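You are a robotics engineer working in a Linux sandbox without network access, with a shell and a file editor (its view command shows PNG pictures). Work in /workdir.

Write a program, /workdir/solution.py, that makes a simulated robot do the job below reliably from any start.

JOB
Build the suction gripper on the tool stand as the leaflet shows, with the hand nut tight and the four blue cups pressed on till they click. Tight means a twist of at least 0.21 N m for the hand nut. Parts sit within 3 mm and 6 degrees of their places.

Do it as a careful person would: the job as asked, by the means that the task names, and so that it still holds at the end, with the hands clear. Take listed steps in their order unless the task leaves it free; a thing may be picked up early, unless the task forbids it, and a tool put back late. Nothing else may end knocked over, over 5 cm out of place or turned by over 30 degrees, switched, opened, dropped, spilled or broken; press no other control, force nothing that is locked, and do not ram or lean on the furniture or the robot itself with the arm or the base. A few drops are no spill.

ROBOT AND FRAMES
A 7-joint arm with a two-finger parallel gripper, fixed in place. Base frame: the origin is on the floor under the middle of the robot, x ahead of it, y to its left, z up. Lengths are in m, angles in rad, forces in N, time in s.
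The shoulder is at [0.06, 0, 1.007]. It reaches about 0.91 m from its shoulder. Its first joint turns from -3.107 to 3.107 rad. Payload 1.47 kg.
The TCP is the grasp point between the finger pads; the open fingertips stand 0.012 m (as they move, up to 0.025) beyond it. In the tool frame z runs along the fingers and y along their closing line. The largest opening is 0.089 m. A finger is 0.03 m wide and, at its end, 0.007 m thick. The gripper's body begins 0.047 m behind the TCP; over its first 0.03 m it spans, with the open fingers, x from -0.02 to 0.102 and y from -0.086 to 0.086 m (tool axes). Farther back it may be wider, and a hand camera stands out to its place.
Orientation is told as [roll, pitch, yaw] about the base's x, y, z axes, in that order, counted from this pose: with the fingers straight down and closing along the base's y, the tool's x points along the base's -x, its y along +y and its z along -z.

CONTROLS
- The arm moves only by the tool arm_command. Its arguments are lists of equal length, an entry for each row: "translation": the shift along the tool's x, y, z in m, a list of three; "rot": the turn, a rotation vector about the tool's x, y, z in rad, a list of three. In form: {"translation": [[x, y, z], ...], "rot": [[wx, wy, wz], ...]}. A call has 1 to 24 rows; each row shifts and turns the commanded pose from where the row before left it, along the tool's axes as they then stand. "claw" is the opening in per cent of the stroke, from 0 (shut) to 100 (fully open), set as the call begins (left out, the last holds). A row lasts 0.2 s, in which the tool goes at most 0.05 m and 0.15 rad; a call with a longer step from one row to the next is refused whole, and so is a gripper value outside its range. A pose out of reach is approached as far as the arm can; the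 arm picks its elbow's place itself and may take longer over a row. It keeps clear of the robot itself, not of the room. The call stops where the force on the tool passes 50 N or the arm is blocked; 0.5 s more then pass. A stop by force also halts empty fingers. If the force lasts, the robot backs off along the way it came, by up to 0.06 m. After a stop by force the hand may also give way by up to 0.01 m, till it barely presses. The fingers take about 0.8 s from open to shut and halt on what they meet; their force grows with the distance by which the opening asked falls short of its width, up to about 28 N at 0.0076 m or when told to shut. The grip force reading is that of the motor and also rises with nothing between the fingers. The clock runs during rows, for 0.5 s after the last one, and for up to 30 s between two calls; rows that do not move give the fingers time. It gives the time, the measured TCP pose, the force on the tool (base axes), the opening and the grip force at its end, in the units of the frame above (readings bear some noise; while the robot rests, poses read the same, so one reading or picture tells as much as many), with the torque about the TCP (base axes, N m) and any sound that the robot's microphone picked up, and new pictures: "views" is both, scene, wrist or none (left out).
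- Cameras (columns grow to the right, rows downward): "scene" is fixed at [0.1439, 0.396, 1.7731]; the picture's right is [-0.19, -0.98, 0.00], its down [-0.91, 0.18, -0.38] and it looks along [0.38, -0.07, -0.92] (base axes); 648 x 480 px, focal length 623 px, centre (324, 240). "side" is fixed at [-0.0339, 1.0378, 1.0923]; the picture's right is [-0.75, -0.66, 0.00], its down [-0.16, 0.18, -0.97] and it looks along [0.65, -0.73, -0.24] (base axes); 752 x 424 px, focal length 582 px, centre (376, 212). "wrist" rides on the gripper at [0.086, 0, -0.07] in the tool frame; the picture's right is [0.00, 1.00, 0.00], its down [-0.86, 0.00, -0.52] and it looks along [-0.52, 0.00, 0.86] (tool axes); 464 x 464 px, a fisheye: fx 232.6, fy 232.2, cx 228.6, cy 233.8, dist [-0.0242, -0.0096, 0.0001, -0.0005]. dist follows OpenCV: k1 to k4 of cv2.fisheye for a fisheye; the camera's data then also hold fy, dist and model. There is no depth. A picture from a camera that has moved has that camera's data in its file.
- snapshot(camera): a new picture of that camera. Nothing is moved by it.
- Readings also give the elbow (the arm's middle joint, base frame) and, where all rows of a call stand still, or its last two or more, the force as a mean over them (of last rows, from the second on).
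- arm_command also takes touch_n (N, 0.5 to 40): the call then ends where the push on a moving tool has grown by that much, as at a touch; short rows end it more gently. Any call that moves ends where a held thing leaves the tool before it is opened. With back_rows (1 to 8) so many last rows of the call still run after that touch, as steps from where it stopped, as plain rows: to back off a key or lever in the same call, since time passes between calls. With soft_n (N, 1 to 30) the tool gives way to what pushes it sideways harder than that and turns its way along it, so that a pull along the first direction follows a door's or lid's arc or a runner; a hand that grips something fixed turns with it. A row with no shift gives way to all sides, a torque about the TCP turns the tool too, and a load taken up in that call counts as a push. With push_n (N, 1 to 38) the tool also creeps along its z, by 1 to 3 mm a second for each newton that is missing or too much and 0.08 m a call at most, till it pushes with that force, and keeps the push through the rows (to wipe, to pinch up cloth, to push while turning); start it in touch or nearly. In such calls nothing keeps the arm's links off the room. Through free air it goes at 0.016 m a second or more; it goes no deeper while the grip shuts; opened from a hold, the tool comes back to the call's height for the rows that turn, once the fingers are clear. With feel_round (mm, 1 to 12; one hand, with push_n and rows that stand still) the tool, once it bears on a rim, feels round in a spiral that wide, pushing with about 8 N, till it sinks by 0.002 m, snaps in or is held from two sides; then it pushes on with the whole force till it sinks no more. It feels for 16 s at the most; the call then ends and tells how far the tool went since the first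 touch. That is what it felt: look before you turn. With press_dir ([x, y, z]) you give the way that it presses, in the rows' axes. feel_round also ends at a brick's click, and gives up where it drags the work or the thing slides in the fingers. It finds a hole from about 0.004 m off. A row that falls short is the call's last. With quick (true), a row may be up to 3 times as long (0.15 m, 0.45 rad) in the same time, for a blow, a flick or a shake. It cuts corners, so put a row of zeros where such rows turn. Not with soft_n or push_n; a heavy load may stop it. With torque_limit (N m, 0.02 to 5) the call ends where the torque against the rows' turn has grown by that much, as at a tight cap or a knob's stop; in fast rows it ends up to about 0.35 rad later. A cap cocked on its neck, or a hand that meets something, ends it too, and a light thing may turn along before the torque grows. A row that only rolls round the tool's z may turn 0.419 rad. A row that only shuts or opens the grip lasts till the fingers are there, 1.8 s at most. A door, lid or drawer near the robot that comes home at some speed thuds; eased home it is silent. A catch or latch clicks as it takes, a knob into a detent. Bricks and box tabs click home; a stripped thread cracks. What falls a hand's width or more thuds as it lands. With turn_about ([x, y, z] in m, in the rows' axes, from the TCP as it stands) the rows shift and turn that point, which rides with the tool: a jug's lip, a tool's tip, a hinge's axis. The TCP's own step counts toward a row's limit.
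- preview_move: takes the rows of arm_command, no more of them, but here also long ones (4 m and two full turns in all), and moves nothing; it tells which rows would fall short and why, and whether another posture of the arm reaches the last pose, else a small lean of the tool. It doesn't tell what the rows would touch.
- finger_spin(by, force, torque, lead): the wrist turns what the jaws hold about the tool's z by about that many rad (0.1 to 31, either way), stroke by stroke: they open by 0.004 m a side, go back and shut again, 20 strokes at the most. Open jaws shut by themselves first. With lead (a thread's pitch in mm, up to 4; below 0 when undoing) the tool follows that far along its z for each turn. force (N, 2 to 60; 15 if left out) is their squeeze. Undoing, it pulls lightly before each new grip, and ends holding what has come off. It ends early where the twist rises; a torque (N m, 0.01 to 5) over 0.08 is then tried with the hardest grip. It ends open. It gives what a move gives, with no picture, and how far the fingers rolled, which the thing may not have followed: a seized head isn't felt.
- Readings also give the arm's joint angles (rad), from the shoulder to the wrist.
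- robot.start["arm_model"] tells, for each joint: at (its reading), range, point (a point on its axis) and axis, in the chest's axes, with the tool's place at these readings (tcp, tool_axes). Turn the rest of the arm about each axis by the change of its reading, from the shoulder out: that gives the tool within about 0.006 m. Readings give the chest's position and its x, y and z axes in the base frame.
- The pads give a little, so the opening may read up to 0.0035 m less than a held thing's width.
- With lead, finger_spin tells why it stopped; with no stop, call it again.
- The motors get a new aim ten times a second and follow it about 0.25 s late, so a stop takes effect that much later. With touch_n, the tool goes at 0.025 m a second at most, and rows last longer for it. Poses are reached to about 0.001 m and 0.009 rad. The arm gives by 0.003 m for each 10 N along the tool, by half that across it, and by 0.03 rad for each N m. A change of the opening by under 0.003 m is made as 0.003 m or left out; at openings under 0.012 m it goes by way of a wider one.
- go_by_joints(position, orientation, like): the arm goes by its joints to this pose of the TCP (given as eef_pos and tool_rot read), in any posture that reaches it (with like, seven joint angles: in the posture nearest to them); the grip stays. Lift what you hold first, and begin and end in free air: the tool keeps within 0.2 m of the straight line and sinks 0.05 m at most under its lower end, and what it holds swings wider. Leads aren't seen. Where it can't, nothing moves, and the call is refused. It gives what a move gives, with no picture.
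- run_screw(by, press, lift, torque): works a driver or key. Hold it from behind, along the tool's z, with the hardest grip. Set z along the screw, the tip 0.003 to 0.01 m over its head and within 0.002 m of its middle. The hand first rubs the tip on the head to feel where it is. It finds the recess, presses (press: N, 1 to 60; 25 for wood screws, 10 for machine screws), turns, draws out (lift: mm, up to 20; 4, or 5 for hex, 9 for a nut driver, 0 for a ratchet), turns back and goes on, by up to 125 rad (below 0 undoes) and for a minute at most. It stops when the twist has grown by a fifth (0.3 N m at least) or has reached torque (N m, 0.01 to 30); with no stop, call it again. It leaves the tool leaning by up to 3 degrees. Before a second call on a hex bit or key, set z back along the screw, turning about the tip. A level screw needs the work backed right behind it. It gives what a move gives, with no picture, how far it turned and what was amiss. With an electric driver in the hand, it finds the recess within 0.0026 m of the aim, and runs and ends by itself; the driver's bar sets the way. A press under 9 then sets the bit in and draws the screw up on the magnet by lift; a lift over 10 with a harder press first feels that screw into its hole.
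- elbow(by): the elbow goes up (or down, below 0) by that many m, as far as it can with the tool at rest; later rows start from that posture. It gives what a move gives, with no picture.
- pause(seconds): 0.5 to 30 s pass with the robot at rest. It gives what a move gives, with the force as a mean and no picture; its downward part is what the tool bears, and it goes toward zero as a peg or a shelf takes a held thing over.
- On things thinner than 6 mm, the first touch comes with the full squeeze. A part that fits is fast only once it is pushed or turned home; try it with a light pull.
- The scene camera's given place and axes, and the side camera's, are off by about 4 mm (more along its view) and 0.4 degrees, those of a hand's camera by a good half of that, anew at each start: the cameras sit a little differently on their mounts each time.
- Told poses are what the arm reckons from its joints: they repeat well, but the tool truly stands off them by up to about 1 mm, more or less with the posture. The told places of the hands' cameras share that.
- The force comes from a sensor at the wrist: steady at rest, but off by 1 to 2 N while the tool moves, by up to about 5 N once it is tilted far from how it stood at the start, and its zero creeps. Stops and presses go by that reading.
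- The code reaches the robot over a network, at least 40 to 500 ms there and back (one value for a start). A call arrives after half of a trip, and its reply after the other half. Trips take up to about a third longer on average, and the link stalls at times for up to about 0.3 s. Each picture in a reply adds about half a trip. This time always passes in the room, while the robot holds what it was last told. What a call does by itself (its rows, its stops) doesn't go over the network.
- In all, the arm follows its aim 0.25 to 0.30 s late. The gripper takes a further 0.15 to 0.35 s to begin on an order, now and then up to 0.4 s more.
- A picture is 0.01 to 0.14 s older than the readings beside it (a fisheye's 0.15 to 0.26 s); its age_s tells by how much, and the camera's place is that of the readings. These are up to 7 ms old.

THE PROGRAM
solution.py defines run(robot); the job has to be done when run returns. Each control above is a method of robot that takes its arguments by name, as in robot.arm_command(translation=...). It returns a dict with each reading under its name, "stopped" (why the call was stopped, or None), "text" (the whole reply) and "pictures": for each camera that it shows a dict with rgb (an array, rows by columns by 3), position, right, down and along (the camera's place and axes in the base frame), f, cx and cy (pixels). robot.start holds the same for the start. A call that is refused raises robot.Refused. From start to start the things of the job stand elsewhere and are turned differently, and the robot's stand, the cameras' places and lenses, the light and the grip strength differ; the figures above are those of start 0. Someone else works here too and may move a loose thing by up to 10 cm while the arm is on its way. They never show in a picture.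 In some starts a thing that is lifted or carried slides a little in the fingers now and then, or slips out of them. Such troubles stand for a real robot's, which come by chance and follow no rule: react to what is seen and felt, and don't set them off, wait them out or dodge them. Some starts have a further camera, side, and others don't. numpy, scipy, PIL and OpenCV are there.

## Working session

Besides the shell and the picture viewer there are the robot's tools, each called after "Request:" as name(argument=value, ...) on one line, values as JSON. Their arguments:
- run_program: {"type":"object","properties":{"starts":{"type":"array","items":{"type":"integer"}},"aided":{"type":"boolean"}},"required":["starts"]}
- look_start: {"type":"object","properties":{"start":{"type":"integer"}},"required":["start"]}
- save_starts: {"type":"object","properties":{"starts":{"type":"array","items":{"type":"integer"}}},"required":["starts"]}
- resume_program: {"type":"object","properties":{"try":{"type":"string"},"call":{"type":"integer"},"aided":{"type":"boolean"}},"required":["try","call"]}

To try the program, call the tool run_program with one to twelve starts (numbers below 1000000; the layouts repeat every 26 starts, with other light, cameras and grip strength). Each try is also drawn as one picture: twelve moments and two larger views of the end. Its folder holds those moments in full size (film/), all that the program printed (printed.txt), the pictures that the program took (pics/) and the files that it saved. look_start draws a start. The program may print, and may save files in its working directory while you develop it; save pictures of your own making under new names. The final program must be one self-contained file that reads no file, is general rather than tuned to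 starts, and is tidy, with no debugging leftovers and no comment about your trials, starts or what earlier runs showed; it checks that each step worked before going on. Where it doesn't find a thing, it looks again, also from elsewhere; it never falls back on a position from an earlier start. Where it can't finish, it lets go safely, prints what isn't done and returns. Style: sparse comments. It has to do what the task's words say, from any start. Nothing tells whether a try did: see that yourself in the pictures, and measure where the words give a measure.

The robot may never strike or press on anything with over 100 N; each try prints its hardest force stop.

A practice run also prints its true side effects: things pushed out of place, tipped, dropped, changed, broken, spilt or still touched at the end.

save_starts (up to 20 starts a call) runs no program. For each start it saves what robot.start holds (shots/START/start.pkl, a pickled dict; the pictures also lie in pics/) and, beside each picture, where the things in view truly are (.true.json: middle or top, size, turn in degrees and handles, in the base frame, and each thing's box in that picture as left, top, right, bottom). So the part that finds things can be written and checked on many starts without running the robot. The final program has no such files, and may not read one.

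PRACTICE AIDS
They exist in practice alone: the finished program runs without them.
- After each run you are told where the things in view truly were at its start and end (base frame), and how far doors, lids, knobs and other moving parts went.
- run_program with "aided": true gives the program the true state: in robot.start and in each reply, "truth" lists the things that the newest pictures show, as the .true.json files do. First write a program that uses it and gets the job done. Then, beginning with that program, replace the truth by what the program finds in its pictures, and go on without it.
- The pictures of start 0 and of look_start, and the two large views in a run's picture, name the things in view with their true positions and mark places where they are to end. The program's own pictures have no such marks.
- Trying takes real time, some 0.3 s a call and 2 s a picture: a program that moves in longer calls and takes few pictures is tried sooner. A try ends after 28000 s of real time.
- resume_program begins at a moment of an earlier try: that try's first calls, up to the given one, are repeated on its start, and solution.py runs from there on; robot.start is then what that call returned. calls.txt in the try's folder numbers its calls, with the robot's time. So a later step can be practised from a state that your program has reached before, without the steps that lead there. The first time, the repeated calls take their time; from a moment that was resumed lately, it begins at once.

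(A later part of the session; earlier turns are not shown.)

```bash
cd /workdir && ls && wc -l src/*.py && cat mk.sh && cat src/a_geom.py src/b_shapes.py
```

```text
lg.sh
mk.sh
mkr.sh
mkx.sh
old
ov.sh
pics
runs
shots
solution.py
src
start0
tmp
   80 src/a_geom.py
  224 src/b_shapes.py
  388 src/c_vision.py
  148 src/d_arm.py
   82 src/dbg.py
  158 src/e_plan.py
  234 src/f_bench.py
  358 src/g_job.py
 1672 total
#!/bin/sh
cd /workdir; if [ "$1" = final ]; then cat src/[a-y]_*.py > solution.py; else cat src/[a-y]_*.py src/dbg.py $1 > solution.py; fi
python -c "compile(open('solution.py').read(),'s','exec')"
"""Builds the suction gripper: manifold, four stems, retainer, hand nut, four cups."""
import functools

import cv2
import numpy as np
from scipy.spatial.transform import Rotation

MM = 1e-3
UP = np.array([0.0, 0.0, 1.0])
QUARTER = np.pi / 2


def turn(vector):
    return Rotation.from_rotvec(vector).as_matrix()


def turn_vector(R):
    return Rotation.from_matrix(R).as_rotvec()


def yawed(angle):
    return turn(UP * angle)


def wrap(angle, period=2 * np.pi):
    return (angle + period / 2) % period - period / 2


def length(v):
    return np.linalg.norm(v, axis=-1)


def unit(v):
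    return v / (length(v)[..., None] + 1e-12)


def flat(angle):
    return np.array([np.cos(angle), np.sin(angle), 0.0])


def turn_between(a, b):
    axis = np.cross(a, b)
    return turn(unit(axis) * np.arctan2(length(axis), a @ b))


class Pose:
    def __init__(self, p=(0, 0, 0), R=None):
        self.p = np.array(p, float)
        self.R = np.eye(3) if R is None else np.array(R, float)

    def __mul__(self, other):
        return Pose(self(other.p), self.R @ other.R)

    def __call__(self, points):
        return np.asarray(points) @ self.R.T + self.p

    def inv(self):
        return Pose(-self.p @ self.R, self.R.T)

    def local(self, points):
        return (points - self.p) @ self.R

    def shifted(self, by):
        return Pose(self.p + by, self.R)

    def turned(self, R, about):
        return Pose(about + R @ (self.p - about), R @ self.R)

    @property
    def axis(self):
        return self.R[:, 2]

    @property
    def yaw(self):
        return np.arctan2(self.R[1, 0], self.R[0, 0])

    @property
    def lean(self):
        return np.arccos(np.clip(self.R[2, 2], -1, 1))

# ---------------------------------------------------------------- shapes (tables in mm, origin at the bottom centre)
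# A shape has edges (rows of a point and its tangent), convex pieces for its silhouette and a cloud for clearance.

def ring(r, z, centre=(0, 0), step=1.6, start=0.0, span=2 * np.pi):
    n = max(3, int(min(r * span / step, 80)))
    a = start + (np.arange(n) + 0.5) * span / n
    points = np.column_stack([centre[0] + r * np.cos(a), centre[1] + r * np.sin(a), np.full(n, z)])
    return np.hstack([points * MM, np.column_stack([-np.sin(a), np.cos(a), np.zeros(n)])])


def line(a, b, step=2.5):
    a, b = np.array(a, float), np.array(b, float)
    n = max(2, int(length(b - a) / step))
    points = a + (b - a) * (np.arange(n)[:, None] + 0.5) / n
    return np.hstack([points * MM, np.tile(unit(b - a), (n, 1))])


def fourfold(edges):
    turns = [yawed(k * QUARTER).T for k in range(4)]
    return np.vstack([np.hstack([edges[:, :3] @ R, edges[:, 3:] @ R]) for R in turns])


def lattice(*axes):
    return np.stack(np.meshgrid(*axes, indexing="ij"), -1).reshape(-1, len(axes))


class Round:
    """A turned part. outer and bore list (radius, height)."""

    def __init__(self, name, colour, outer, rings, bore=((-1, 0), (-1, 100)), extra=(), walls=None):
        self.name, self.colour = name, colour
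        self.outer, self.bore = np.array(outer, float), np.array(bore, float)
        self.radius, self.height = self.outer.max(0) * MM
        self.middle, self.size = UP * self.height / 2, np.hypot(self.radius, self.height / 2)
        self.fixed = np.vstack([ring(r, z) for r, z in rings] + list(extra))
        bands = [(a, b) for a, b in zip(outer, outer[1:]) if b[1] - a[1] > 1]
        self.walls = walls or [(a, b) for a, b in bands if b[1] - a[1] > 3]
        self.pieces = np.array([np.vstack([ring(r, z, step=r * 0.39)[:, :3] for r, z in band]) for band in bands])
        heights = np.union1d(np.arange(0, self.height / MM, 4), self.outer[:, 1])
        self.cloud = np.vstack([ring(np.interp(z, *self.outer.T[::-1]), z, step=4)[:, :3] for z in heights])

    def distance(self, points):
        r, z = np.hypot(points[:, 0], points[:, 1]), points[:, 2]
        return np.maximum(r - np.interp(z / MM, *self.outer.T[::-1]) * MM, np.maximum(-z, z - self.height))

    def inside(self, points, margin=0.3):
        r, z = np.hypot(points[..., 0], points[..., 1]) / MM, points[..., 2] / MM
        return ((r < np.interp(z, *self.outer.T[::-1]) - margin) & (r > np.interp(z, *self.bore.T[::-1]) + margin)
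                & (z > margin) & (z < self.height / MM - margin))

    def edges(self, eye):
        rows = [self.fixed]
        away, bearing = np.hypot(eye[0], eye[1]) / MM + 1e-9, np.arctan2(eye[1], eye[0])
        for (r0, z0), (r1, z1) in self.walls:
            grazing = (r0 + (r1 - r0) * (eye[2] / MM - z0) / (z1 - z0)) / away
            if abs(grazing) < 0.95:
                for side in (-1, 1):
                    out = flat(bearing + side * np.arccos(grazing))
                    rows.append(line(out * r0 + UP * z0, out * r1 + UP * z1, 1.6))
        return np.vstack(rows)


class Cross:
    """A four-armed plate with a hole near the end of each arm."""

    def __init__(self, name, colour, height, hole, centre_edges):
        self.name, self.colour, self.hole = name, colour, hole
        self.radius, self.height = 64 * MM, height * MM
        self.middle, self.size = UP * self.height / 2, np.hypot(self.radius, self.height / 2)
        rims = [np.vstack([line((22, 13, z), (57, 13, z)), line((22, -13, z), (57, -13, z)),
                           line((63, -7, z), (63, 7, z)), line((20.5, 14, z), (14, 20.5, z)),
                           ring(6, z, (57, 7), 2.5, 0, QUARTER), ring(6, z, (57, -7), 2.5, -QUARTER, QUARTER)])
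                for z in (height, 0)]
        self.fixed = np.vstack([fourfold(np.vstack([*rims, ring(hole, height, (50, 0), 2)])), centre_edges])
        bar = lattice([-62, 0, 62], [-13, 13], [0, height]) * MM
        self.pieces = np.array([bar, bar[:, [1, 0, 2]]])
        bar = lattice(np.arange(-63, 64, 4.5), np.arange(-13, 14, 6.5), [0, height]) * MM
        self.cloud = np.vstack([bar, bar[:, [1, 0, 2]]])
        self.distance = Boxes(name, colour, [(-63, 63, -13, 13, 0, height), (-13, 13, -63, 63, 0, height)]).distance

    def inside(self, points, margin=0.3):
        xy, z = np.abs(points[..., :2]) / MM, points[..., 2] / MM
        along, across = xy.max(-1), xy.min(-1)
        arm = np.hypot(np.maximum(along - 57, 0), np.maximum(across - 7, 0)) < 6 - margin
        solid = (arm | (along + across < 34.5 - margin)) & (np.hypot(along - 50, across) > self.hole + margin)
        return solid & (np.hypot(along, across) > 6 + margin) & (z > margin) & (z < self.height / MM - margin)

    def edges(self, eye):
        return self.fixed


class Boxes:
    """A union of boxes, each given as x, y and z ranges."""

    def __init__(self, name, colour, boxes, spacing=None):
        self.name, self.colour = name, colour
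        spans = np.array(boxes, float).reshape(-1, 3, 2) * MM
        self.centres, self.halves = spans.mean(2), np.ptp(spans, axis=2) / 2
        self.middle = (spans[:, :, 0].min(0) + spans[:, :, 1].max(0)) / 2
        self.radius = self.size = length(spans[:, :, 1].max(0) - self.middle)
        self.pieces = self.centres[:, None] + self.halves[:, None] * lattice(*[[-1, 0, 1]] * 3)
        if spacing:
            self.cloud = np.vstack([lattice(*[np.linspace(*s, int(np.ptp(s) / MM / spacing) + 2) for s in box[:2]],
                                            box[2, 1:]) for box in spans])

    def distance(self, points):
        gaps = np.abs(points[..., None, :] - self.centres) - self.halves
        return (length(np.maximum(gaps, 0)) + np.minimum(gaps.max(-1), 0)).min(-1)

    def inside(self, points, margin=0.3):
        return self.distance(points) < -margin * MM


class Squeezed:
    """A soft part, narrowed along its y by the jaws."""

    def __init__(self, shape, ratio):
        self.shape, self.scale = shape, np.array([1, ratio, 1])
        self.name, self.middle, self.size = shape.name, shape.middle, shape.size

    def inside(self, points, margin=0.3):
        return self.shape.inside(points / self.scale, margin)

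    def edges(self, eye):
        edges = self.shape.edges(eye / self.scale)
        return np.hstack([edges[:, :3] * self.scale, unit(edges[:, 3:] * self.scale)])


class Group:
    """Things that move as one. Its own frame is the base frame."""
    name = "group"

    def __init__(self, things):
        self.things = things
        cloud = np.vstack([thing.cloud for thing in things])
        self.middle = (cloud.min(0) + cloud.max(0)) / 2
        self.size = length(cloud - self.middle).max()

    def inside(self, points, margin=0.3):
        return np.any([shape.inside(pose.local(points), margin) for shape, pose in self.things], axis=0)

    def edges(self, eye):
        parts = [(shape.edges(pose.local(eye)), pose) for shape, pose in self.things]
        return np.vstack([np.hstack([pose(edges[:, :3]), edges[:, 3:] @ pose.R.T]) for edges, pose in parts])


class Thing:
    """A shape at a pose."""

    def __init__(self, shape, pose):
        self.shape, self.pose = shape, pose

    def __iter__(self):
        return iter((self.shape, self.pose))

    @property
    def middle(self):
        return self.pose(self.shape.middle)

    @property
    def cloud(self):
        return self.pose(self.shape.cloud)


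class Leaflet:
    """A sheet that leans back on a prop. Its origin is the middle of its lower edge, x points away from the reader."""
    name, colour = "leaflet", "any"

    def __init__(self):
        self.blue = self.on_sheet([(19, 116), (68, 121), (28, 90), (79, 94), (149, 107), (149, 33), (114, 69),
                                   (184, 69), (-16, 132), (-72, 99), (-38, 102), (-65, 80), (-31, 84)])
        self.red = self.on_sheet([(149, 87), (149, 52), (131, 69), (167, 69), (48, 68), (-152, 65), (147, 218)])
        self.blank = self.on_sheet([(120, 100), (180, 100), (120, 35), (180, 35), (-100, 70), (-5, 60), (45, 125)])
        strips = [self.on_sheet(lattice([u, u + 42], np.linspace(0, 297, 8))) for u in range(-210, 210, 42)]
        self.pieces = np.array(strips)
        prop = lattice(np.arange(12, 200, 12), [-210, 210], np.arange(0, 265, 12))
        self.cloud = np.vstack([self.on_sheet(lattice(np.arange(-210, 211, 12), np.arange(0, 301, 12))),
                                prop[prop[:, 2] < 1.97 * prop[:, 0]] * MM])

    @staticmethod
    def on_sheet(spots):
        return np.array(spots) @ np.array([[0, -1, 0], [np.sin(0.47), 0, np.cos(0.47)]]) * MM


def tip_reach(width):
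    """How far the fingertips stand beyond the TCP at this opening."""
    return np.sqrt(0.055 ** 2 - (width / 2 - 0.0089) ** 2) - 0.030


@functools.lru_cache(maxsize=None)
def hand_shape(width):
    w, tip = width / 2 / MM, tip_reach(width) / MM
    boxes = [(-45, 45, -58, 58, -290, -80), (20, 104, -22, 22, -115, -50), (-21, 21, -56, 56, -80, -46),
             (-18, 18, -w - 47, w + 47, -90, tip - 61)]
    for side in (-1, 1):
        for half, thick, lo, hi in ((15.5, 7, 19, 0), (16, 12, 42, 18), (18, 17, 56, 41), (18, 29, 66, 51)):
            boxes.append((-half, half, *sorted((side * w, side * (w + thick))), tip - lo, tip - hi))
    return Boxes("hand", "dark", boxes)


STEM = Round("stem", "brass",
             [(4.75, 0), (4.75, 14), (9.35, 14.01), (9.35, 17.8), (5.78, 17.81), (5.78, 50.3), (3.95, 50.31),
              (3.95, 57.2), (3, 58.6)],
             [(4.45, 0.3), (9.35, 14), (9.5, 17.8), (5.65, 50.3), (3.5, 57.8), (1.6, 58.6)])
CUP = Round("cup", "blue", [(8.65, 0), (8.65, 10.5), (13.8, 14.4), (10.5, 19.5), (14.8, 27)],
            [(8.55, 0), (13.8, 14.4), (14.8, 27), (1.9, 19.5)], bore=[(1.9, 0), (1.9, 19.5), (14.8, 27.1)])
NUT = Round("nut", "dark", [(9.2, 0), (9.2, 5.5), (15.1, 5.51), (15.1, 19)],
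            [(9.2, 0), (4.9, 0), (15.1, 5.5), (14.5, 19), (4.9, 19)], bore=[(4.9, 0), (4.9, 19)])
MANIFOLD = Cross("manifold", "grey", 19.8, 5.7, fourfold(line((9.75, -9, 19.8), (9.75, 9, 19.8), 2)))
RETAINER = Cross("retainer", "red", 4.6, 6.9, ring(5.9, 4.6, step=2))
STAND = Round("stand", "dark",
              [(50, 0), (50, 6.2), (31.7, 6.21), (31.7, 15.5), (20, 15.51), (20, 26.5), (22.5, 28.5), (22.5, 31.5),
               (19.6, 34.5), (9.5, 34.51), (9.5, 52.5), (4.95, 52.51), (4.95, 76.5), (4.2, 77.3)],
              [(49.8, 1), (50.15, 6.2), (31.75, 15.5), (4.2, 77)], walls=[((4.95, 55), (4.95, 74))],
              extra=[fourfold(ring(5.6, 9.5, (29.1, 29.1), 2.5))])
TRAY = Boxes("tray", "grey", [(-87, 87, -104, 104, 0, 5), (51, 87, -104, 104, 0, 19)], spacing=6)
POST = Boxes("post", "grey", [(-30, 30, -30, 30, 0, 4), (-19, 19, -19, 19, 0, 16), (-4, 4, -4, 4, 0, 22)], spacing=5)
LEAFLET = Leaflet()

TABLE = 0.74
SEAT, POST_TOP = 35 * MM, 16 * MM
SPIGOT, COLLAR, SOCKET, HOLE_CIRCLE = 14.6 * MM, 4.0 * MM, 7.2 * MM, 50 * MM
```

```bash
cd /workdir && cat src/c_vision.py
```

```text
# ---------------------------------------------------------------- pictures

def ramp(values, low, high):
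    return np.clip((values - low) / (high - low), 0, 1)


def paint(canvas, outlines, value):
    for outline in outlines:
        hull = cv2.convexHull(np.rint(np.clip(outline, -2000, 2000) * 16).astype(np.int32))
        cv2.fillConvexPoly(canvas, hull, value, cv2.LINE_8, 4)


def grown(mask, by):
    return cv2.dilate(mask, cv2.getStructuringElement(cv2.MORPH_ELLIPSE, (2 * by + 1, 2 * by + 1)))


class View:
    """A picture of the hand's camera. trim holds the corrections of the camera's place, turn and centre."""

    def __init__(self, picture, hand, width, trim, tone=None):
        self.rgb = picture["rgb"].astype(np.float32)
        self.focal = np.array([picture["f"], picture["fy"]])
        self.told_centre = np.array([picture["cx"], picture["cy"]])
        self.dist = picture["dist"]
        u, _, v = np.linalg.svd(np.column_stack([picture["right"], picture["down"], picture["along"]]))
        self.told = Pose(picture["position"], u @ v)
        self.hand, self.width = hand, width
        self.retrim(trim)
        self.grid = lattice(*map(np.arange, self.rgb.shape[:2]))[:, ::-1].reshape(*self.rgb.shape[:2], 2)
        fingers = np.zeros(self.rgb.shape[:2], np.uint8)
        paint(fingers, self.pixels(hand(hand_shape(width).pieces[2:])), 1)
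        body = self.grid[..., 1] > self.pixels(hand([0.021, 0.056, -0.046]))[1] - 12
        self.clear = self.in_frame(self.grid) & (grown(fingers, 3) == 0) & ~body
        self.sort_colours(tone)

    def retrim(self, trim):
        self.camera = self.told * Pose(trim[:3], turn(trim[3:6]))
        self.centre = self.told_centre + trim[6:]

    def sort_colours(self, tone):
        """Rates each pixel for each colour against the table's tone, which is sought from the one given."""
        red, green, blue = np.moveaxis(np.log(cv2.GaussianBlur(self.rgb, (0, 0), 0.6) + 6), -1, 0)
        hues = np.dstack([red - green, blue - green])
        smooth = cv2.GaussianBlur(hues, (0, 0), 1.3)
        samples = smooth[self.clear][::7]
        self.tone = np.median(samples, axis=0) if tone is None else tone
        for span in (0.1, 0.06, 0.05):
            near = samples[length(samples - self.tone) < span]
            self.tone = np.median(near, axis=0) if len(near) > 300 else self.tone
        bare = (length(smooth - self.tone) < 0.06) & self.clear
        level = np.median(green[bare]) if bare.any() else np.median(green)
        bare &= np.abs(green - level) < 0.5
        blurred = [cv2.blur(cv2.blur(np.float32(a), (61, 61)), (61, 61)) for a in (bare * (green - level), bare)]
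        light = green - level - blurred[0] / (blurred[1] + 0.02)
        warm, cold = np.moveaxis(hues - self.tone, -1, 0)
        neutral = ramp(cold - warm, 0.7, 0.45) * ramp(warm, 0.45, 0.25) * ramp(cold, -0.4, -0.2)
        self.colours = {"blue": ramp(cold - warm, 0.45, 0.85), "red": ramp(warm + 0.5 * np.minimum(cold, 0), 0.3, 0.7),
                        "brass": ramp(-cold, 0.2, 0.55) * ramp(warm, 0.9, 0.65),
                        "dark": ramp(-light, 0.35, 0.9) * neutral,
                        "grey": ramp((smooth - self.tone) @ [-0.5, 1], 0.03, 0.11) * ramp(light, -1.3, -0.9) * neutral,
                        "bare": bare}
        self.colours = {name: np.float32(rating) for name, rating in self.colours.items()}

    def bend(self, angle):
        return 1 + np.polyval([*self.dist[::-1], 0], angle ** 2)

    def pixels(self, points):
        q = self.camera.local(points)
        r = np.hypot(q[..., 0], q[..., 1]) + 1e-12
        angle = np.minimum(np.arctan2(r, q[..., 2]), 1.5)
        return q[..., :2] * (angle * self.bend(angle) / r)[..., None] * self.focal + self.centre

    def onto(self, pixels, height):
        """Where the rays of these pixels come down to that height."""
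        offsets = (pixels - self.centre) / self.focal
        angle = bent = length(offsets) + 1e-9
        for _ in range(5):
            angle = bent / self.bend(angle)
        rays = np.concatenate([offsets * (np.sin(angle) / bent)[..., None], np.cos(angle)[..., None]], -1)
        rays = rays @ self.camera.R.T
        return self.camera.p + rays * ((height - self.camera.p[2]) / np.minimum(rays[..., 2], -0.05))[..., None]

    def in_frame(self, pixels):
        size = np.array(self.rgb.shape[1::-1])
        return ((pixels > 3) & (pixels < size - 4)).all(-1) & (length(pixels - self.centre) < 1.03 * self.focal[0])

    def sample(self, pixels, image, how=cv2.INTER_LINEAR):
        spots = pixels.reshape(-1, 2).astype(np.float32)
        padded = np.resize(spots, (len(spots) // 512 + 1, 512, 2))
        values = cv2.remap(np.float32(image), padded, None, how)
        return values.reshape((-1,) + image.shape[2:])[:len(spots)].reshape(pixels.shape[:-1] + image.shape[2:])

    def usable(self, known, colour):
        """The pixels that neither the hand nor a known thing of a like colour covers."""
        covered = np.zeros(self.clear.shape, np.uint8)
        for shape, pose in known:
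            if shape.colour in ("any", colour) or (colour == "grey" and shape.colour == "dark"):
                paint(covered, self.pixels(pose(shape.pieces)), 1)
        return self.clear & (grown(covered, 2) == 0)

    def blobs(self, colour, usable):
        """The middle and the area of each patch of a colour."""
        patches = np.uint8((self.colours[colour] > 0.55) & usable)
        _, _, stats, middles = cv2.connectedComponentsWithStats(patches)
        return middles[1:], stats[1:, cv2.CC_STAT_AREA]

    def overlap(self, shape, pose, shifts, usable):
        """At each shift of the pose: how well the colour fills just the silhouette, and how much of that shows."""
        middle = pose(shape.middle)
        spots, at = self.pixels(middle + shifts), self.pixels(middle)
        if not self.in_frame(at):
            return np.zeros(len(shifts)), np.zeros(len(shifts))
        fineness = self.focal[0] / length(middle - self.camera.p) * MM
        zoom = np.clip(35 * MM / shape.radius, 0.25, 1.2) / fineness
        outlines = (self.pixels(pose(shape.pieces[1:] if shape is NUT else shape.pieces)) - at) * zoom
        half = np.ceil(np.abs(outlines).max((0, 1))).astype(int) + 5
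        stencil = np.zeros(2 * half[::-1] + 1, np.uint8)
        paint(stencil, outlines + half, 1)
        rim = grown(stencil, 4) - stencil
        if shape is STAND:  # only its base is dark
            paint(stencil, outlines[1:] + half, 0)
        if shape is MANIFOLD:  # its sides mirror the table
            stencil[:] = 0
            paint(stencil, outlines[:, 1::2] + half, 1)
        reach = np.ceil(np.abs(spots - at).max(0) * zoom).astype(int) + 1
        warp = np.column_stack([np.eye(2) * zoom, half + reach - at * zoom])
        shown, filled = [cv2.warpAffine(np.float32(image), warp, tuple(map(int, 2 * (half + reach) + 1)))
                         for image in (usable, usable * self.colours[shape.colour])]
        places = (spots - at) * zoom + reach
        sums = [self.sample(places, cv2.matchTemplate(image, np.float32(mask), cv2.TM_CCORR)) / mask.sum()
                for mask in (stencil, rim) for image in (filled, shown)]
        return sums[0] / (sums[1] + 0.02) - sums[2] / (sums[3] + 0.02), sums[1] * min(fineness, 1.0) ** 2

    def hidden(self, points, solids):
        """Which of the points lie behind one of the (shape, pose) pairs."""
        rays = unit(self.camera.p - points)
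        ranges = length(self.camera.p - points)
        hit = np.zeros(len(points), bool)
        for shape, pose in solids:
            size = shape.size
            offsets = pose(shape.middle) - points
            nearest = (offsets * rays).sum(1)
            close = ~hit & (length(offsets - rays * nearest[:, None]) < size) & (nearest > -size)
            if not close.any():
                continue
            first = np.maximum(nearest[close] - size, 0.8 * MM)
            last = np.minimum(nearest + size, ranges - 0.035)[close]
            steps = first[:, None] + (last - first)[:, None] * np.linspace(0, 1, 70) ** 1.5
            samples = points[close, None] + rays[close, None] * steps[..., None]
            margin = -0.8 if shape.name == "hand" else 0.3
            hit[close] = shape.inside(pose.local(samples), margin).any(1) & (last > first)
        return hit

    def outline(self, shape, pose, others=()):
        """The shape's edges that this picture shows."""
        edges = shape.edges(pose.local(self.camera.p))
        edges = edges[self.in_frame(self.pixels(pose(edges[:, :3])))]
        return edges[~self.hidden(pose(edges[:, :3]), [(shape, pose), (hand_shape(self.width), self.hand), *others])]

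    def measure(self, edges, pose, reach):
        """For each model edge: its point, the image normal, pixels per metre across it, the miss and a weight."""
        points = pose(edges[:, :3])
        pixels = self.pixels(points)
        slopes = np.stack([self.pixels(points + d * 1e-4) - pixels for d in np.eye(3)], -1) / 1e-4
        along = unit(np.einsum("nij,nj->ni", slopes, edges[:, 3:] @ pose.R.T))
        normal = along[:, ::-1] * [1, -1]
        steps = np.arange(-reach - 1.5, reach + 1.51, 0.25)
        lines = pixels[:, None] + steps[:, None] * normal[:, None]
        profile = sum(self.sample(lines + k * along[:, None], self.rgb, cv2.INTER_CUBIC) for k in (-0.8, 0, 0.8)) / 3
        contrast = length(profile[:, 6:] - profile[:, :-6]) * np.sqrt(140 / (profile[:, 3:-3].mean(2) + 40))
        before, peak, after, steps = contrast[:, :-2], contrast[:, 1:-1], contrast[:, 2:], steps[4:-4]
        merit = np.where((peak >= before) & (peak > after), peak, 0) ** 0.7 * np.exp(-0.5 * (steps / reach) ** 2)
        at = np.arange(len(edges)), merit.argmax(1)
        curve = np.minimum(before[at] - 2 * peak[at] + after[at], -1e-6)
        miss = np.clip(steps[at[1]] + 0.125 * (before[at] - after[at]) / curve, -reach - 1, reach + 1)
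        weight = ramp(peak[at], 12, 52) * (merit[at] > 0)
        return points, normal, np.einsum("ni,nij->nj", normal, slopes), miss, weight


# ---------------------------------------------------------------- finding things

def resting_poses(shape):
    """The ways in which the shape can rest on a floor at height 0, with its middle over the origin."""
    if shape is STAND:
        turns = [np.eye(3)]
    elif shape is TRAY:
        turns = [yawed(a) for a in np.radians(np.arange(-20, 21, 4))]
    elif isinstance(shape, Cross):
        turns = [yawed(a) for a in np.radians(np.arange(-45, 45, 7.5))]
    else:
        count, leans = {STEM: (30, [96]), CUP: (12, [83]), NUT: (12, [90])}[shape]
        turns = [np.eye(3)] + [turn([np.pi, 0, 0])] * (shape is CUP)
        turns += [yawed(2 * np.pi * k / count) @ turn([0, np.radians(lean), 0]) for lean in leans for k in range(count)]
    return [Pose(-R @ shape.middle * [1, 1, 0] - UP * (shape.pieces @ R[2]).min(), R) for R in turns]


def match(views, usable, shape, poses, seed, floor, heights):
    """The best score and pose of the shape near the seed; floor gives the usual height at a place."""
    span = 0.3 * shape.radius + 0.02
    offsets = np.linspace(-span, span, 33)
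    shifts = lattice(offsets, offsets, heights)
    seed = np.array([*seed[:2], floor(seed)])
    best = (-1.0, None)
    for pose in poses:
        results = np.array([v.overlap(shape, pose.shifted(seed), shifts, u) for v, u in zip(views, usable)])
        scores, weights = results[:, 0], results[:, 1]
        total = (scores * weights).sum(0) / (weights.sum(0) + 0.03) - 0.06 * (shifts[:, 2] != 0)
        total -= 0.04 * (pose.lean > 0.1)
        if total.max() > best[0]:
            best = (total.max(), pose.shifted(seed + shifts[total.argmax()]))
    return best


def hub_first(views, pose):
    """The nut's pose, turned over if its brass hub shows at the other end of the knob."""
    def brass(guess):
        return max(view.sample(view.pixels(guess(ring(7, 1)[:, :3])), view.colours["brass"]).mean() for view in views)

    over = pose.turned(turn(pose.R[:, 1] * np.pi), pose(UP * 0.0122))
    if brass(over) < max(brass(pose), 0.35):
        return pose
    return over.shifted(UP * (pose(NUT.pieces)[..., 2].min() - over(NUT.pieces)[..., 2].min()))


def spot(views, shape, known, floor, wanted, count=1, heights=(0.0,), least=0.4):
    """Up to count loose things of this shape, best first, at places where wanted(place) holds."""
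    found, tried = [], []
    poses = resting_poses(shape)
    cover = cv2.contourArea(cv2.convexHull(np.float32(shape.pieces[..., :2].reshape(-1, 2))))
    for _ in range(2):
        usable = [view.usable(known + [(shape, pose) for _, pose in found], shape.colour) for view in views]
        results = []
        for view, mask in zip(views, usable):
            middles, areas = view.blobs(shape.colour, mask)
            seeds = view.onto(middles, TABLE + np.mean(heights) + min(shape.middle[2], 0.016))
            sizes = areas * (length(seeds - view.camera.p) / view.focal[0]) ** 2 / cover
            for seed, size in zip(seeds, sizes):
                if 0.1 < size < 12 and wanted(seed) and all(length(seed - other) > 0.01 for other in tried):
                    tried.append(seed)
                    results.append(match(views, usable, shape, poses, seed, floor, heights))
        for score, pose in sorted(results, key=lambda result: -result[0]):
            if score > least and all(length(pose(shape.middle) - other(shape.middle)) > 0.02 for _, other in found):
                found.append((score, hub_first(views, pose) if shape is NUT else pose))
        if len(found) >= count:
            break
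    found.sort(key=lambda result: -result[0])
    return found[:count]


def find_leaflet(views):
    """The leaflet's pose, from its blue and red drawings; None if they don't show."""
    layers = [cv2.GaussianBlur(np.dstack([v.colours["blue"], v.colours["red"], np.float32(v.clear)]), (0, 0), 1.5)
              for v in views]

    def rate(places):
        cos, sin = np.cos(places[:, 2:]), np.sin(places[:, 2:])
        total = 0
        for marks, mix in ((LEAFLET.blue, [1, 0]), (LEAFLET.red, [0, 0.6]), (LEAFLET.blank, [-1, -1])):
            x, y, z = marks.T
            points = np.stack([places[:, :1] + cos * x - sin * y, places[:, 1:2] + sin * x + cos * y,
                               TABLE + z + 0 * cos], -1)
            sums = sum(v.sample(v.pixels(points), layer).sum(1) for v, layer in zip(views, layers))
            total = total + sums[:, :2] @ mix / (sums[:, 2] + 3)
        return total

    places = []
    for view in views:
        middles, areas = view.blobs("blue", view.clear)
        for mark in LEAFLET.blue[4:8]:
            for yaw in np.radians(np.arange(-45, 46, 3)):
                origins = view.onto(middles[areas > 12], TABLE + mark[2]) - yawed(yaw) @ mark
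                places.append(origins * [1, 1, 0] + UP * yaw)
    places = np.vstack(places)
    if not len(places):
        return None
    for scale in (1.0, 0.4):
        places = places[rate(places).argmax()] + lattice(*[np.linspace(-1, 1, 7)] * 3) * [0.009, 0.009, 0.05] * scale
    scores = rate(places)
    x, y, yaw = places[scores.argmax()]
    return Pose([x, y, TABLE], yawed(yaw)) if scores.max() > 0.6 else None


def has_left(views, thing, others):
    """Whether the pictures show that the thing is no longer where it was."""
    solids = [other for other in others if other.shape is not LEAFLET]
    shifts = lattice([-0.002, 0, 0.002], [-0.002, 0, 0.002], [0])
    scores, weights = np.zeros((2, len(shifts)))
    for view in views:
        if view.in_frame(view.pixels(thing.middle)) and view.hidden(thing.cloud[::5] + UP * MM, solids).mean() < 0.3:
            score, weight = view.overlap(*thing, shifts, view.usable(others, thing.shape.colour))
            scores, weights = scores + score * weight, weights + weight
    return (weights.max() > 0.25 and (scores / (weights + 0.03)).max() < 0.27
            and fit(views, *thing, [1, 1, 0.01, 0.01, 0.01, 1], reach=3, others=solids)[1] < 0.4)


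# ---------------------------------------------------------------- measuring

def robust_step(rows, miss, weight, scale, stiffness, pull):
    """One weighted least-squares step with outliers played down; stiffness and pull are the prior's."""
    step = np.zeros(rows.shape[1])
    for widen in (2.5, 1.6, 1.2, 1, 1):
        w = weight / (1 + ((miss - rows @ step) / (scale * widen)) ** 2) ** 2 / 0.7 ** 2
        step = np.linalg.solve(rows.T @ (rows * w[:, None]) + stiffness, rows.T @ (w * miss) + stiffness @ pull)
    return step


def fit(views, shape, prior, spread, axes=np.eye(3), start=None, reach=5, others=()):
    """Moves the shape onto its edges in the pictures. spread is the prior's doubt in mm and degrees along axes.

    Returns the pose and the share of its edges that were met.
    """
    pose = start or prior
    spread = np.array(spread, float) * np.repeat([MM, np.pi / 180], 3)
    basis = np.kron(np.eye(2), axes)
    stiffness = basis @ np.diag(spread ** -2) @ basis.T
    for stage, span in enumerate(np.maximum(np.array([1, 0.8, 0.6, 0.4, 0.25, 0, 0]) * reach, 1.3)):
        if stage in (0, 4):
            outlines = [(view, view.outline(shape, pose, others)) for view in views]
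        measures = [view.measure(edges, pose, span) for view, edges in outlines if len(edges) >= 12]
        if not measures:
            return pose, 0.0
        points, _, slopes, miss, weight = map(np.concatenate, zip(*measures))
        middle = pose(shape.middle)
        rows = np.hstack([slopes, np.cross(points - middle, slopes)])
        pull = np.r_[prior(shape.middle) - middle, turn_vector(prior.R @ pose.R.T)]
        step = robust_step(rows, miss, weight, 0.45 * span, stiffness, pull)
        pose = pose.turned(turn(step[3:]), middle).shifted(step[:3])
    return pose, float(np.mean((np.abs(miss - rows @ step) < 0.8) & (weight > 0.1)))


def fit_held(view, shape, held, others):
    """The pose in the hand of a part that may have slid down, or swung round the pads, from held. None if unseen."""
    hand, pose = view.hand, view.hand * held
    across, pads = hand.R[:, 1], hand([0, 0, tip_reach(view.width) - 0.007])
    if shape is CUP:
        shape = Squeezed(CUP, min((view.width - 0.001) / (2 * CUP.radius), 1))
    if isinstance(shape, Cross) or pose.lean > 0.2:
        starts = [pose.turned(turn(across * a), pads) for a in np.radians([0, -9, 9, -18, 18, -30, 30])]
        fits = [fit([view], shape, start, [3, 0.5, 3, 1, 6, 1], hand.R, reach=7, others=others) for start in starts]
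        pose, share = max(fits, key=lambda result: result[1] + 0.05 * (result is fits[0]))
    else:
        def support(guess):
            *_, miss, weight = view.measure(edges, guess, 1.5)
            return (np.sqrt(weight) * np.exp(-(miss / 0.8) ** 2)).sum()

        for _ in range(2):
            edges = view.outline(shape, pose)
            if len(edges) < 12:
                return None
            pose = max((pose.shifted(-UP * slide * MM) for slide in range(-14, 25)), key=support)
        level = yawed(np.arctan2(across[0], -across[1]))
        pose, share = fit([view], shape, pose, [0.15, 0.3, 2, 0.2, 0.3, 0.01], level, reach=2.5, others=others)
    return hand.inv() * pose if share > 0.28 else None


def calibrate(views, stand):
    """Finds the camera's trim and the stand's pose together, from views of the stand and the fingers' symmetry."""
    doubt = np.r_[[20 * MM] * 2, 0.6 * MM, 0.2, [2.5 * MM] * 3, [0.005] * 3, 1.5, 1.5,
                  np.tile([0.35 * MM] * 3 + [0.0007] * 3, len(views))]
    state = np.zeros(len(doubt))

    def equations(view, own, edges, pose, span):
        points, normal, slopes, miss, weight = view.measure(edges, pose, span)
        rows = np.zeros((len(miss), len(state)))
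        if pose is not view.hand:
            rows[:, :3], rows[:, 3] = slopes, np.cross(points - pose.p, slopes)[:, 2]
        rows[:, 4:10] = rows[:, own] = -np.hstack(
            [slopes @ view.camera.R, np.cross(points - view.camera.p, slopes) @ view.camera.R])
        rows[:, 10:12] = normal
        return np.column_stack([rows, miss, weight])

    for span in (6, 5, 4, 3, 2, 1.5, 1.3, 1.3):
        pose = Pose(stand.p + state[:3], yawed(state[3]) @ stand.R)
        blocks = []
        for i, view in enumerate(views):
            own = slice(12 + 6 * i, 18 + 6 * i)
            view.retrim(state[4:12] + np.r_[state[own], 0, 0])
            blocks.append(equations(view, own, view.outline(STAND, pose), pose, span))
            w, tip = view.width / 2 / MM, tip_reach(view.width) / MM
            left, right = [equations(view, own, np.vstack([line((x, side * y, tip - 16), (x, side * y, tip - 2), 1)
                                                           for x, y in ((-15, w), (15, w + 6.3))]),
                                     view.hand, max(span, 3)) for side in (-1, 1)]
            blocks.append(np.column_stack([(left + right)[:, :-1] / 2, 3 * left[:, -1] * right[:, -1]]))
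        table = np.vstack(blocks)
        state += robust_step(table[:, :-2], table[:, -2], table[:, -1], 0.45 * span, np.diag(doubt ** -2), -state)
    return state[4:12], Pose(stand.p + state[:3], yawed(state[3]) @ stand.R)
```

```bash
cd /workdir && cat src/d_arm.py src/e_plan.py
```

```text
# ---------------------------------------------------------------- the arm

SHOULDER = np.array([0.06, 0.0, 1.007])
FINGERS_DOWN = np.diag([-1.0, 1.0, -1.0])
STROKE = 0.0887
LENS, LENS_PITCH = np.array([0.0855, 0.0, -0.0705]), 0.542


class Hitch(Exception):
    """A step went wrong in a way that a new attempt may mend."""


def bearing(p):
    return np.arctan2(p[1] - SHOULDER[1], p[0] - SHOULDER[0])


def reach(p):
    return length((p - SHOULDER)[:2])


def attitude(heading, tilt):
    """Tool axes with the camera on the side of heading and the fingers leaning that way by tilt."""
    x = flat(heading) * np.cos(tilt) + UP * np.sin(tilt)
    z = flat(heading) * np.sin(tilt) - UP * np.cos(tilt)
    return np.column_stack([x, np.cross(z, x), z])


def heading_of(hand):
    return np.arctan2(hand.R[1, 1], hand.R[0, 1]) + QUARTER


def swivel(hand):
    """How far the hand is turned from heading away from the robot."""
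    return wrap(heading_of(hand) - bearing(hand.p))


def slack(hand):
    """How far the arm is from being stretched, or folded up, at this pose."""
    to_wrist = hand.p - 0.247 * hand.axis - SHOULDER
    along = to_wrist @ hand.axis
    return min(0.6487 - np.hypot(along, length(to_wrist - along * hand.axis) - 0.076), length(to_wrist[:2]) - 0.17)


def between(a, b, share):
    """The pose that share of the way from a to b, turning the way that keeps the wrist within its range."""
    p = a.p + (b.p - a.p) * share
    first, last = [yawed(-heading_of(hand)) @ hand.R for hand in (a, b)]
    heading = bearing(p) + swivel(a) + (swivel(b) - swivel(a)) * share
    return Pose(p, yawed(heading) @ turn(turn_vector(last @ first.T) * share) @ first)


def eyeing(target, distance, heading, tilt):
    """The hand's pose that puts the target on the camera's axis."""
    R = attitude(heading, tilt)
    return Pose(target - R @ (LENS + distance * np.array([-np.sin(LENS_PITCH), 0, np.cos(LENS_PITCH)])), R)


class Arm:
    def __init__(self, robot):
        self.robot = robot
        self.trim, self.tone = np.zeros(8), None
        self.gripping = self.clicked = False
        self.read(robot.start)

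    def read(self, reply):
        self.hand = Pose(reply["eef_pos"], Rotation.from_euler("xyz", reply["tool_rot"]).as_matrix() @ FINGERS_DOWN)
        self.force, self.twist = np.array(reply["contact_force"]), reply["torque"][2]
        self.width, self.joints = reply["width"], reply["joint angles"]
        self.clicked |= any(sound in str(reply.get("heard")) for sound in ("snap", "click"))
        return reply

    def rows(self, goals, step, swing):
        shifts, turns, at = [], [], self.hand
        for goal in goals:
            spin = turn_vector(at.R.T @ goal.R)
            count = max(1, int(np.ceil(max(length(goal.p - at.p) / step, length(spin) / swing))))
            for i in range(count):
                shifts.append(((goal.p - at.p) / count @ at.R @ turn(spin * i / count)).tolist())
                turns.append((spin / count).tolist())
            at = goal
        return shifts, turns

    def move(self, *goals, step=0.035, swing=0.13, rest=0, opening=None, **options):
        """Goes through the poses. Returns False if the robot ended the move early."""
        shifts, turns = self.rows(goals, step, swing)
        shifts, turns = shifts + [[0, 0, 0]] * rest, turns + [[0, 0, 0]] * rest
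        if opening is not None:
            options["claw"] = float(np.clip(100 * opening / STROKE, 0, 100))
            self.gripping = False
        for i in range(0, len(shifts), 24):
            stopped = self.read(self.robot.arm_command(translation=shifts[i:i + 24], rot=turns[i:i + 24],
                                                       **options))["stopped"]
            if stopped and self.gripping:
                self.read(self.robot.pause(seconds=0.6))
            if self.gripping and self.width < 0.005:
                raise Hitch("the part left the fingers")
            if stopped:
                return False
        return True

    def go(self, *goals, **options):
        if not self.move(*goals, **options):
            raise Hitch("the arm was stopped on its way")

    def shift(self, by, **options):
        self.go(self.hand.shifted(by), **options)

    def settle(self, goal, point=np.zeros(3)):
        """Takes out what is left of the way to the goal, best at that point of the tool. The arm goes in whole mm."""
        for _ in range(4):
            spin = turn_vector(goal.R @ self.hand.R.T)
            spin *= np.abs(spin).max() > 0.007
            turned = Pose(self.hand.p, turn(spin) @ self.hand.R)
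            miss = goal(point) - turned(point)
            if np.abs(miss).max() < 0.6 * MM and not spin.any():
                return
            self.go(turned.shifted(np.round(miss, 3)), step=0.01, swing=0.05, rest=1)
        if length(goal(point) - self.hand(point)) > 0.003:
            raise Hitch("the arm doesn't get there")

    def lower(self, depth, step, touch):
        """Goes straight down till it has gone that far or meets that force. Returns whether it met anything."""
        free, bottom = self.force[2], self.hand.p[2] - depth
        for _ in range(int(np.ceil(depth / (22 * step)))):
            down = self.hand.shifted(-UP * min(22 * step, self.hand.p[2] - bottom))
            if not self.move(down, step=step, touch_n=touch) or self.force[2] - free > touch:
                return True
        return False

    def open(self, opening):
        self.move(rest=1, opening=opening)

    def grip(self):
        self.move(rest=1, opening=0)
        self.gripping = self.width > 0.005

    def by_joints(self, goal):
        angles = Rotation.from_matrix(goal.R @ FINGERS_DOWN).as_euler("xyz")
        like = [float(bearing(goal.p)), 0.2, 0.0, 1.8, 0.0, 0.8, 0.0]
        self.read(self.robot.go_by_joints(position=goal.p.tolist(), orientation=angles.tolist(), like=like))

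    def look(self):
        view = View(self.robot.snapshot(camera="wrist")["pictures"]["wrist"], self.hand, self.width, self.trim,
                    self.tone)
        self.tone = view.tone if self.tone is None else self.tone
        return view


# ---------------------------------------------------------------- planning

ROOM = 0.02
SWIVELS = np.linspace(-1.8, 1.8, 19)
TILTS = np.array([0, 0.1, 0.2, 0.3, 0.45, 0.6])
STEEP_TILTS = np.array([0.9, 1.0, 1.08, 1.15])

# For each part: its width in the jaws, the height at which they pinch it, and the lowest that their tips may go.
GRIPS = {MANIFOLD: (0.026, 0.003, 0.003), RETAINER: (0.026, -0.0035, -0.0035), STEM: (0.012, 0.033, 0.022),
         NUT: (0.031, 0.013, 0.003), CUP: (0.030, 0.015, 0.004)}


def opening_for(shape):
    return GRIPS[shape][0] + 0.012


def lowest(shape, pose):
    return pose(shape.pieces)[..., 2].min()


def pitch_in_hand(held):
    """The tilt of the hand at which the held part stands upright."""
    return np.arctan2(held.axis[0], -held.axis[2])


class Obstacles:
    def __init__(self, things):
        self.things = things
        clouds = [thing.cloud for thing in things]
        self.points = np.vstack(clouds + [np.empty((0, 3))])
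        self.owners = np.repeat(np.arange(len(things)), [len(cloud) for cloud in clouds])

    def gaps(self, shape, pose, rises=(0.0,)):
        """The gap, up to ROOM, from each thing to the shape at this pose or raised above it."""
        gaps = np.full(len(self.things), ROOM)
        low, high = shape.pieces.min((0, 1)) - ROOM, shape.pieces.max((0, 1)) + ROOM
        for rise in rises:
            points = pose.shifted(UP * rise).local(self.points)
            near = ((points > low) & (points < high)).all(1)
            np.minimum.at(gaps, self.owners[near], shape.distance(points[near]))
        return gaps

    def cost(self, hand, opening):
        """How awkward it is for the hand to come straight down to this pose; infinite where it can't."""
        body = hand_shape(opening)
        spare = min(slack(hand), slack(hand.shifted(UP * 0.06)))
        if spare < 0.008 or abs(swivel(hand)) > 1.9 or hand(body.pieces[:4])[..., 2].min() < TABLE + 0.007:
            return np.inf
        gaps = self.gaps(body, hand, (0, 0.02, 0.045))
        if (gaps < 0.0015).any():
            return np.inf
        tilt = np.arccos(np.clip(-hand.axis[2], -1, 1))
        return (6 * (ramp(gaps, 0.013, 0) ** 2).sum() + 2 * ramp(spare, 0.03, 0.008) ** 2
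                + (0.1 + 1.5 * tilt ** 2) * swivel(hand) ** 2)

    def route(self, start, goal, width, load=None):
        """Poses that lead the hand, and what it holds, from start to goal as low as is safe."""
        riders = [(hand_shape(round(width, 3)), Pose())] + ([load] if load else [])

        def height(hand):
            return min(lowest(shape, hand * pose) for shape, pose in riders) - TABLE

        def room(hand):
            return min(height(hand), *(self.gaps(shape, hand * pose).min(initial=ROOM) for shape, pose in riders))

        ends = [(hand, room(hand), slack(hand)) for hand in (start, goal)]
        best = (np.inf, None)
        levels = [0.03, 0.055] * bool(load) + [0.085, 0.115, 0.145, 0.2]
        for pull, level in lattice([0, 0.04, 0.1, 0.18], levels):
            aloft = [hand.shifted(UP * max(level - height(hand), 0)
                                  - flat(bearing(hand.p)) * min(pull, max(reach(hand.p) - 0.45, 0)))
                     for hand in (start, goal)]
            path = []
            for a, b in zip([start, *aloft], [*aloft, goal]):
                spin = abs(swivel(b) - swivel(a)) + length(turn_vector(b.R @ a.R.T))
                count = int(np.ceil(max(length(b.p - a.p) / 0.03, spin / 0.2) - 1e-6))
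                path += [between(a, b, (i + 1) / count) for i in range(count)] + [b] * (count > 0)
            short = 0.0
            for hand in path[:-2]:
                needed = min(ROOM, *(gap + 0.3 * length(hand.p - end.p) for end, gap, _ in ends)) - 0.002
                short = max(short, needed - room(hand), min(0.006, *(spare for _, _, spare in ends)) - slack(hand))
            best = min(best, (short, path), key=lambda option: option[0])
            if short <= 0:
                break
        if best[0] > 0.012:
            raise Hitch("there is no free way")
        return best[1]


def grasps(part, floor, tilts):
    """The hand's poses that could take the part, which lies on a floor at that height."""
    shape, pose = part
    width, pinch, dip = GRIPS[shape]
    tip = tip_reach(width)
    pad, axis = np.array([0, 0, tip - 0.01]), pose.axis * np.sign(pose.axis[2])
    if isinstance(shape, Cross):
        pad = np.array([-0.015, 0, tip])
        ways = [(pose.R, k * QUARTER, pose(UP * pinch - flat(k * QUARTER) * 0.052)) for k in range(4)]
    elif axis[2] > 0.7:
        ways = [(turn_between(UP, axis), heading, pose(UP * pinch)) for heading in bearing(pose.p) + SWIVELS]
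    else:
        along = np.arctan2(pose.axis[1], pose.axis[0])
        ways = [(np.eye(3), heading, pose(UP * pinch)) for heading in (along, along + np.pi)]
    bottom = max(floor + 0.0015, pose.p[2] + dip if pose.lean < 0.5 else 0)
    for frame, heading, point in ways:
        for tilt in tilts:
            R = frame @ attitude(heading, tilt)
            hand = Pose(point - R @ pad, R)
            yield hand.shifted(UP * max(bottom - fingertips(hand, width), 0))


def fingertips(hand, width):
    """The height of the fingertips' lowest corner."""
    return hand(lattice([-0.015, 0.015], [-width / 2 - 0.01, width / 2 + 0.01], [tip_reach(width)]))[:, 2].min()


def placing(shape, held, place, heading, lean=0.0):
    """The hand's pose that sets the held part on the place, upright or leaning back by that angle."""
    R = attitude(heading, wrap(pitch_in_hand(held) + lean))
    part = Pose(R=R) * held
    foot = [*part(shape.middle)[:2], lowest(shape, part)] if lean else part.p
    return Pose(place - foot, R)


class Plan:
    """How a part is taken and where it is put."""

    def __init__(self, cost, part, grasp, place, heading, lean):
        self.cost, self.part, self.grasp = cost, part, grasp
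        self.place, self.heading, self.lean = place, heading, lean


def plan_move(part, floor, obstacles, places, headings, tilts, lean=0.0, later=None):
    """The best plan to put the part on one of the places, or None. later are the obstacles there, if others."""
    shape, opening = part.shape, opening_for(part.shape)
    liked = 0.3 if isinstance(shape, Cross) else 0.0
    options = sorted(((obstacles.cost(hand, opening), hand) for hand in grasps(part, floor, tilts)),
                     key=lambda option: option[0])
    best, tried = None, set()
    for cost, hand in options:
        held = hand.inv() * part.pose
        pitch = pitch_in_hand(held)
        if cost == np.inf or round(pitch, 2) in tried or not -0.62 < wrap(pitch + lean) < 1.2:
            continue
        tried.add(round(pitch, 2))
        cost += 3 * (np.arccos(np.clip(-hand.axis[2], -1, 1)) - liked) ** 2 + 3 * (wrap(pitch + lean) - liked) ** 2
        for place in places:
            for heading in headings(place, held):
                if best and cost >= best.cost:
                    break
                goal = placing(shape, held, place, heading, lean)
                drop = max(TABLE + 0.0015 - fingertips(goal, GRIPS[shape][0]), 0)
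                total = cost + 100 * drop + (later or obstacles).cost(goal.shifted(UP * drop), opening)
                if drop < 0.007 and total < (best.cost if best else np.inf):
                    best = Plan(total, part, hand, place, heading, lean)
    return best
```

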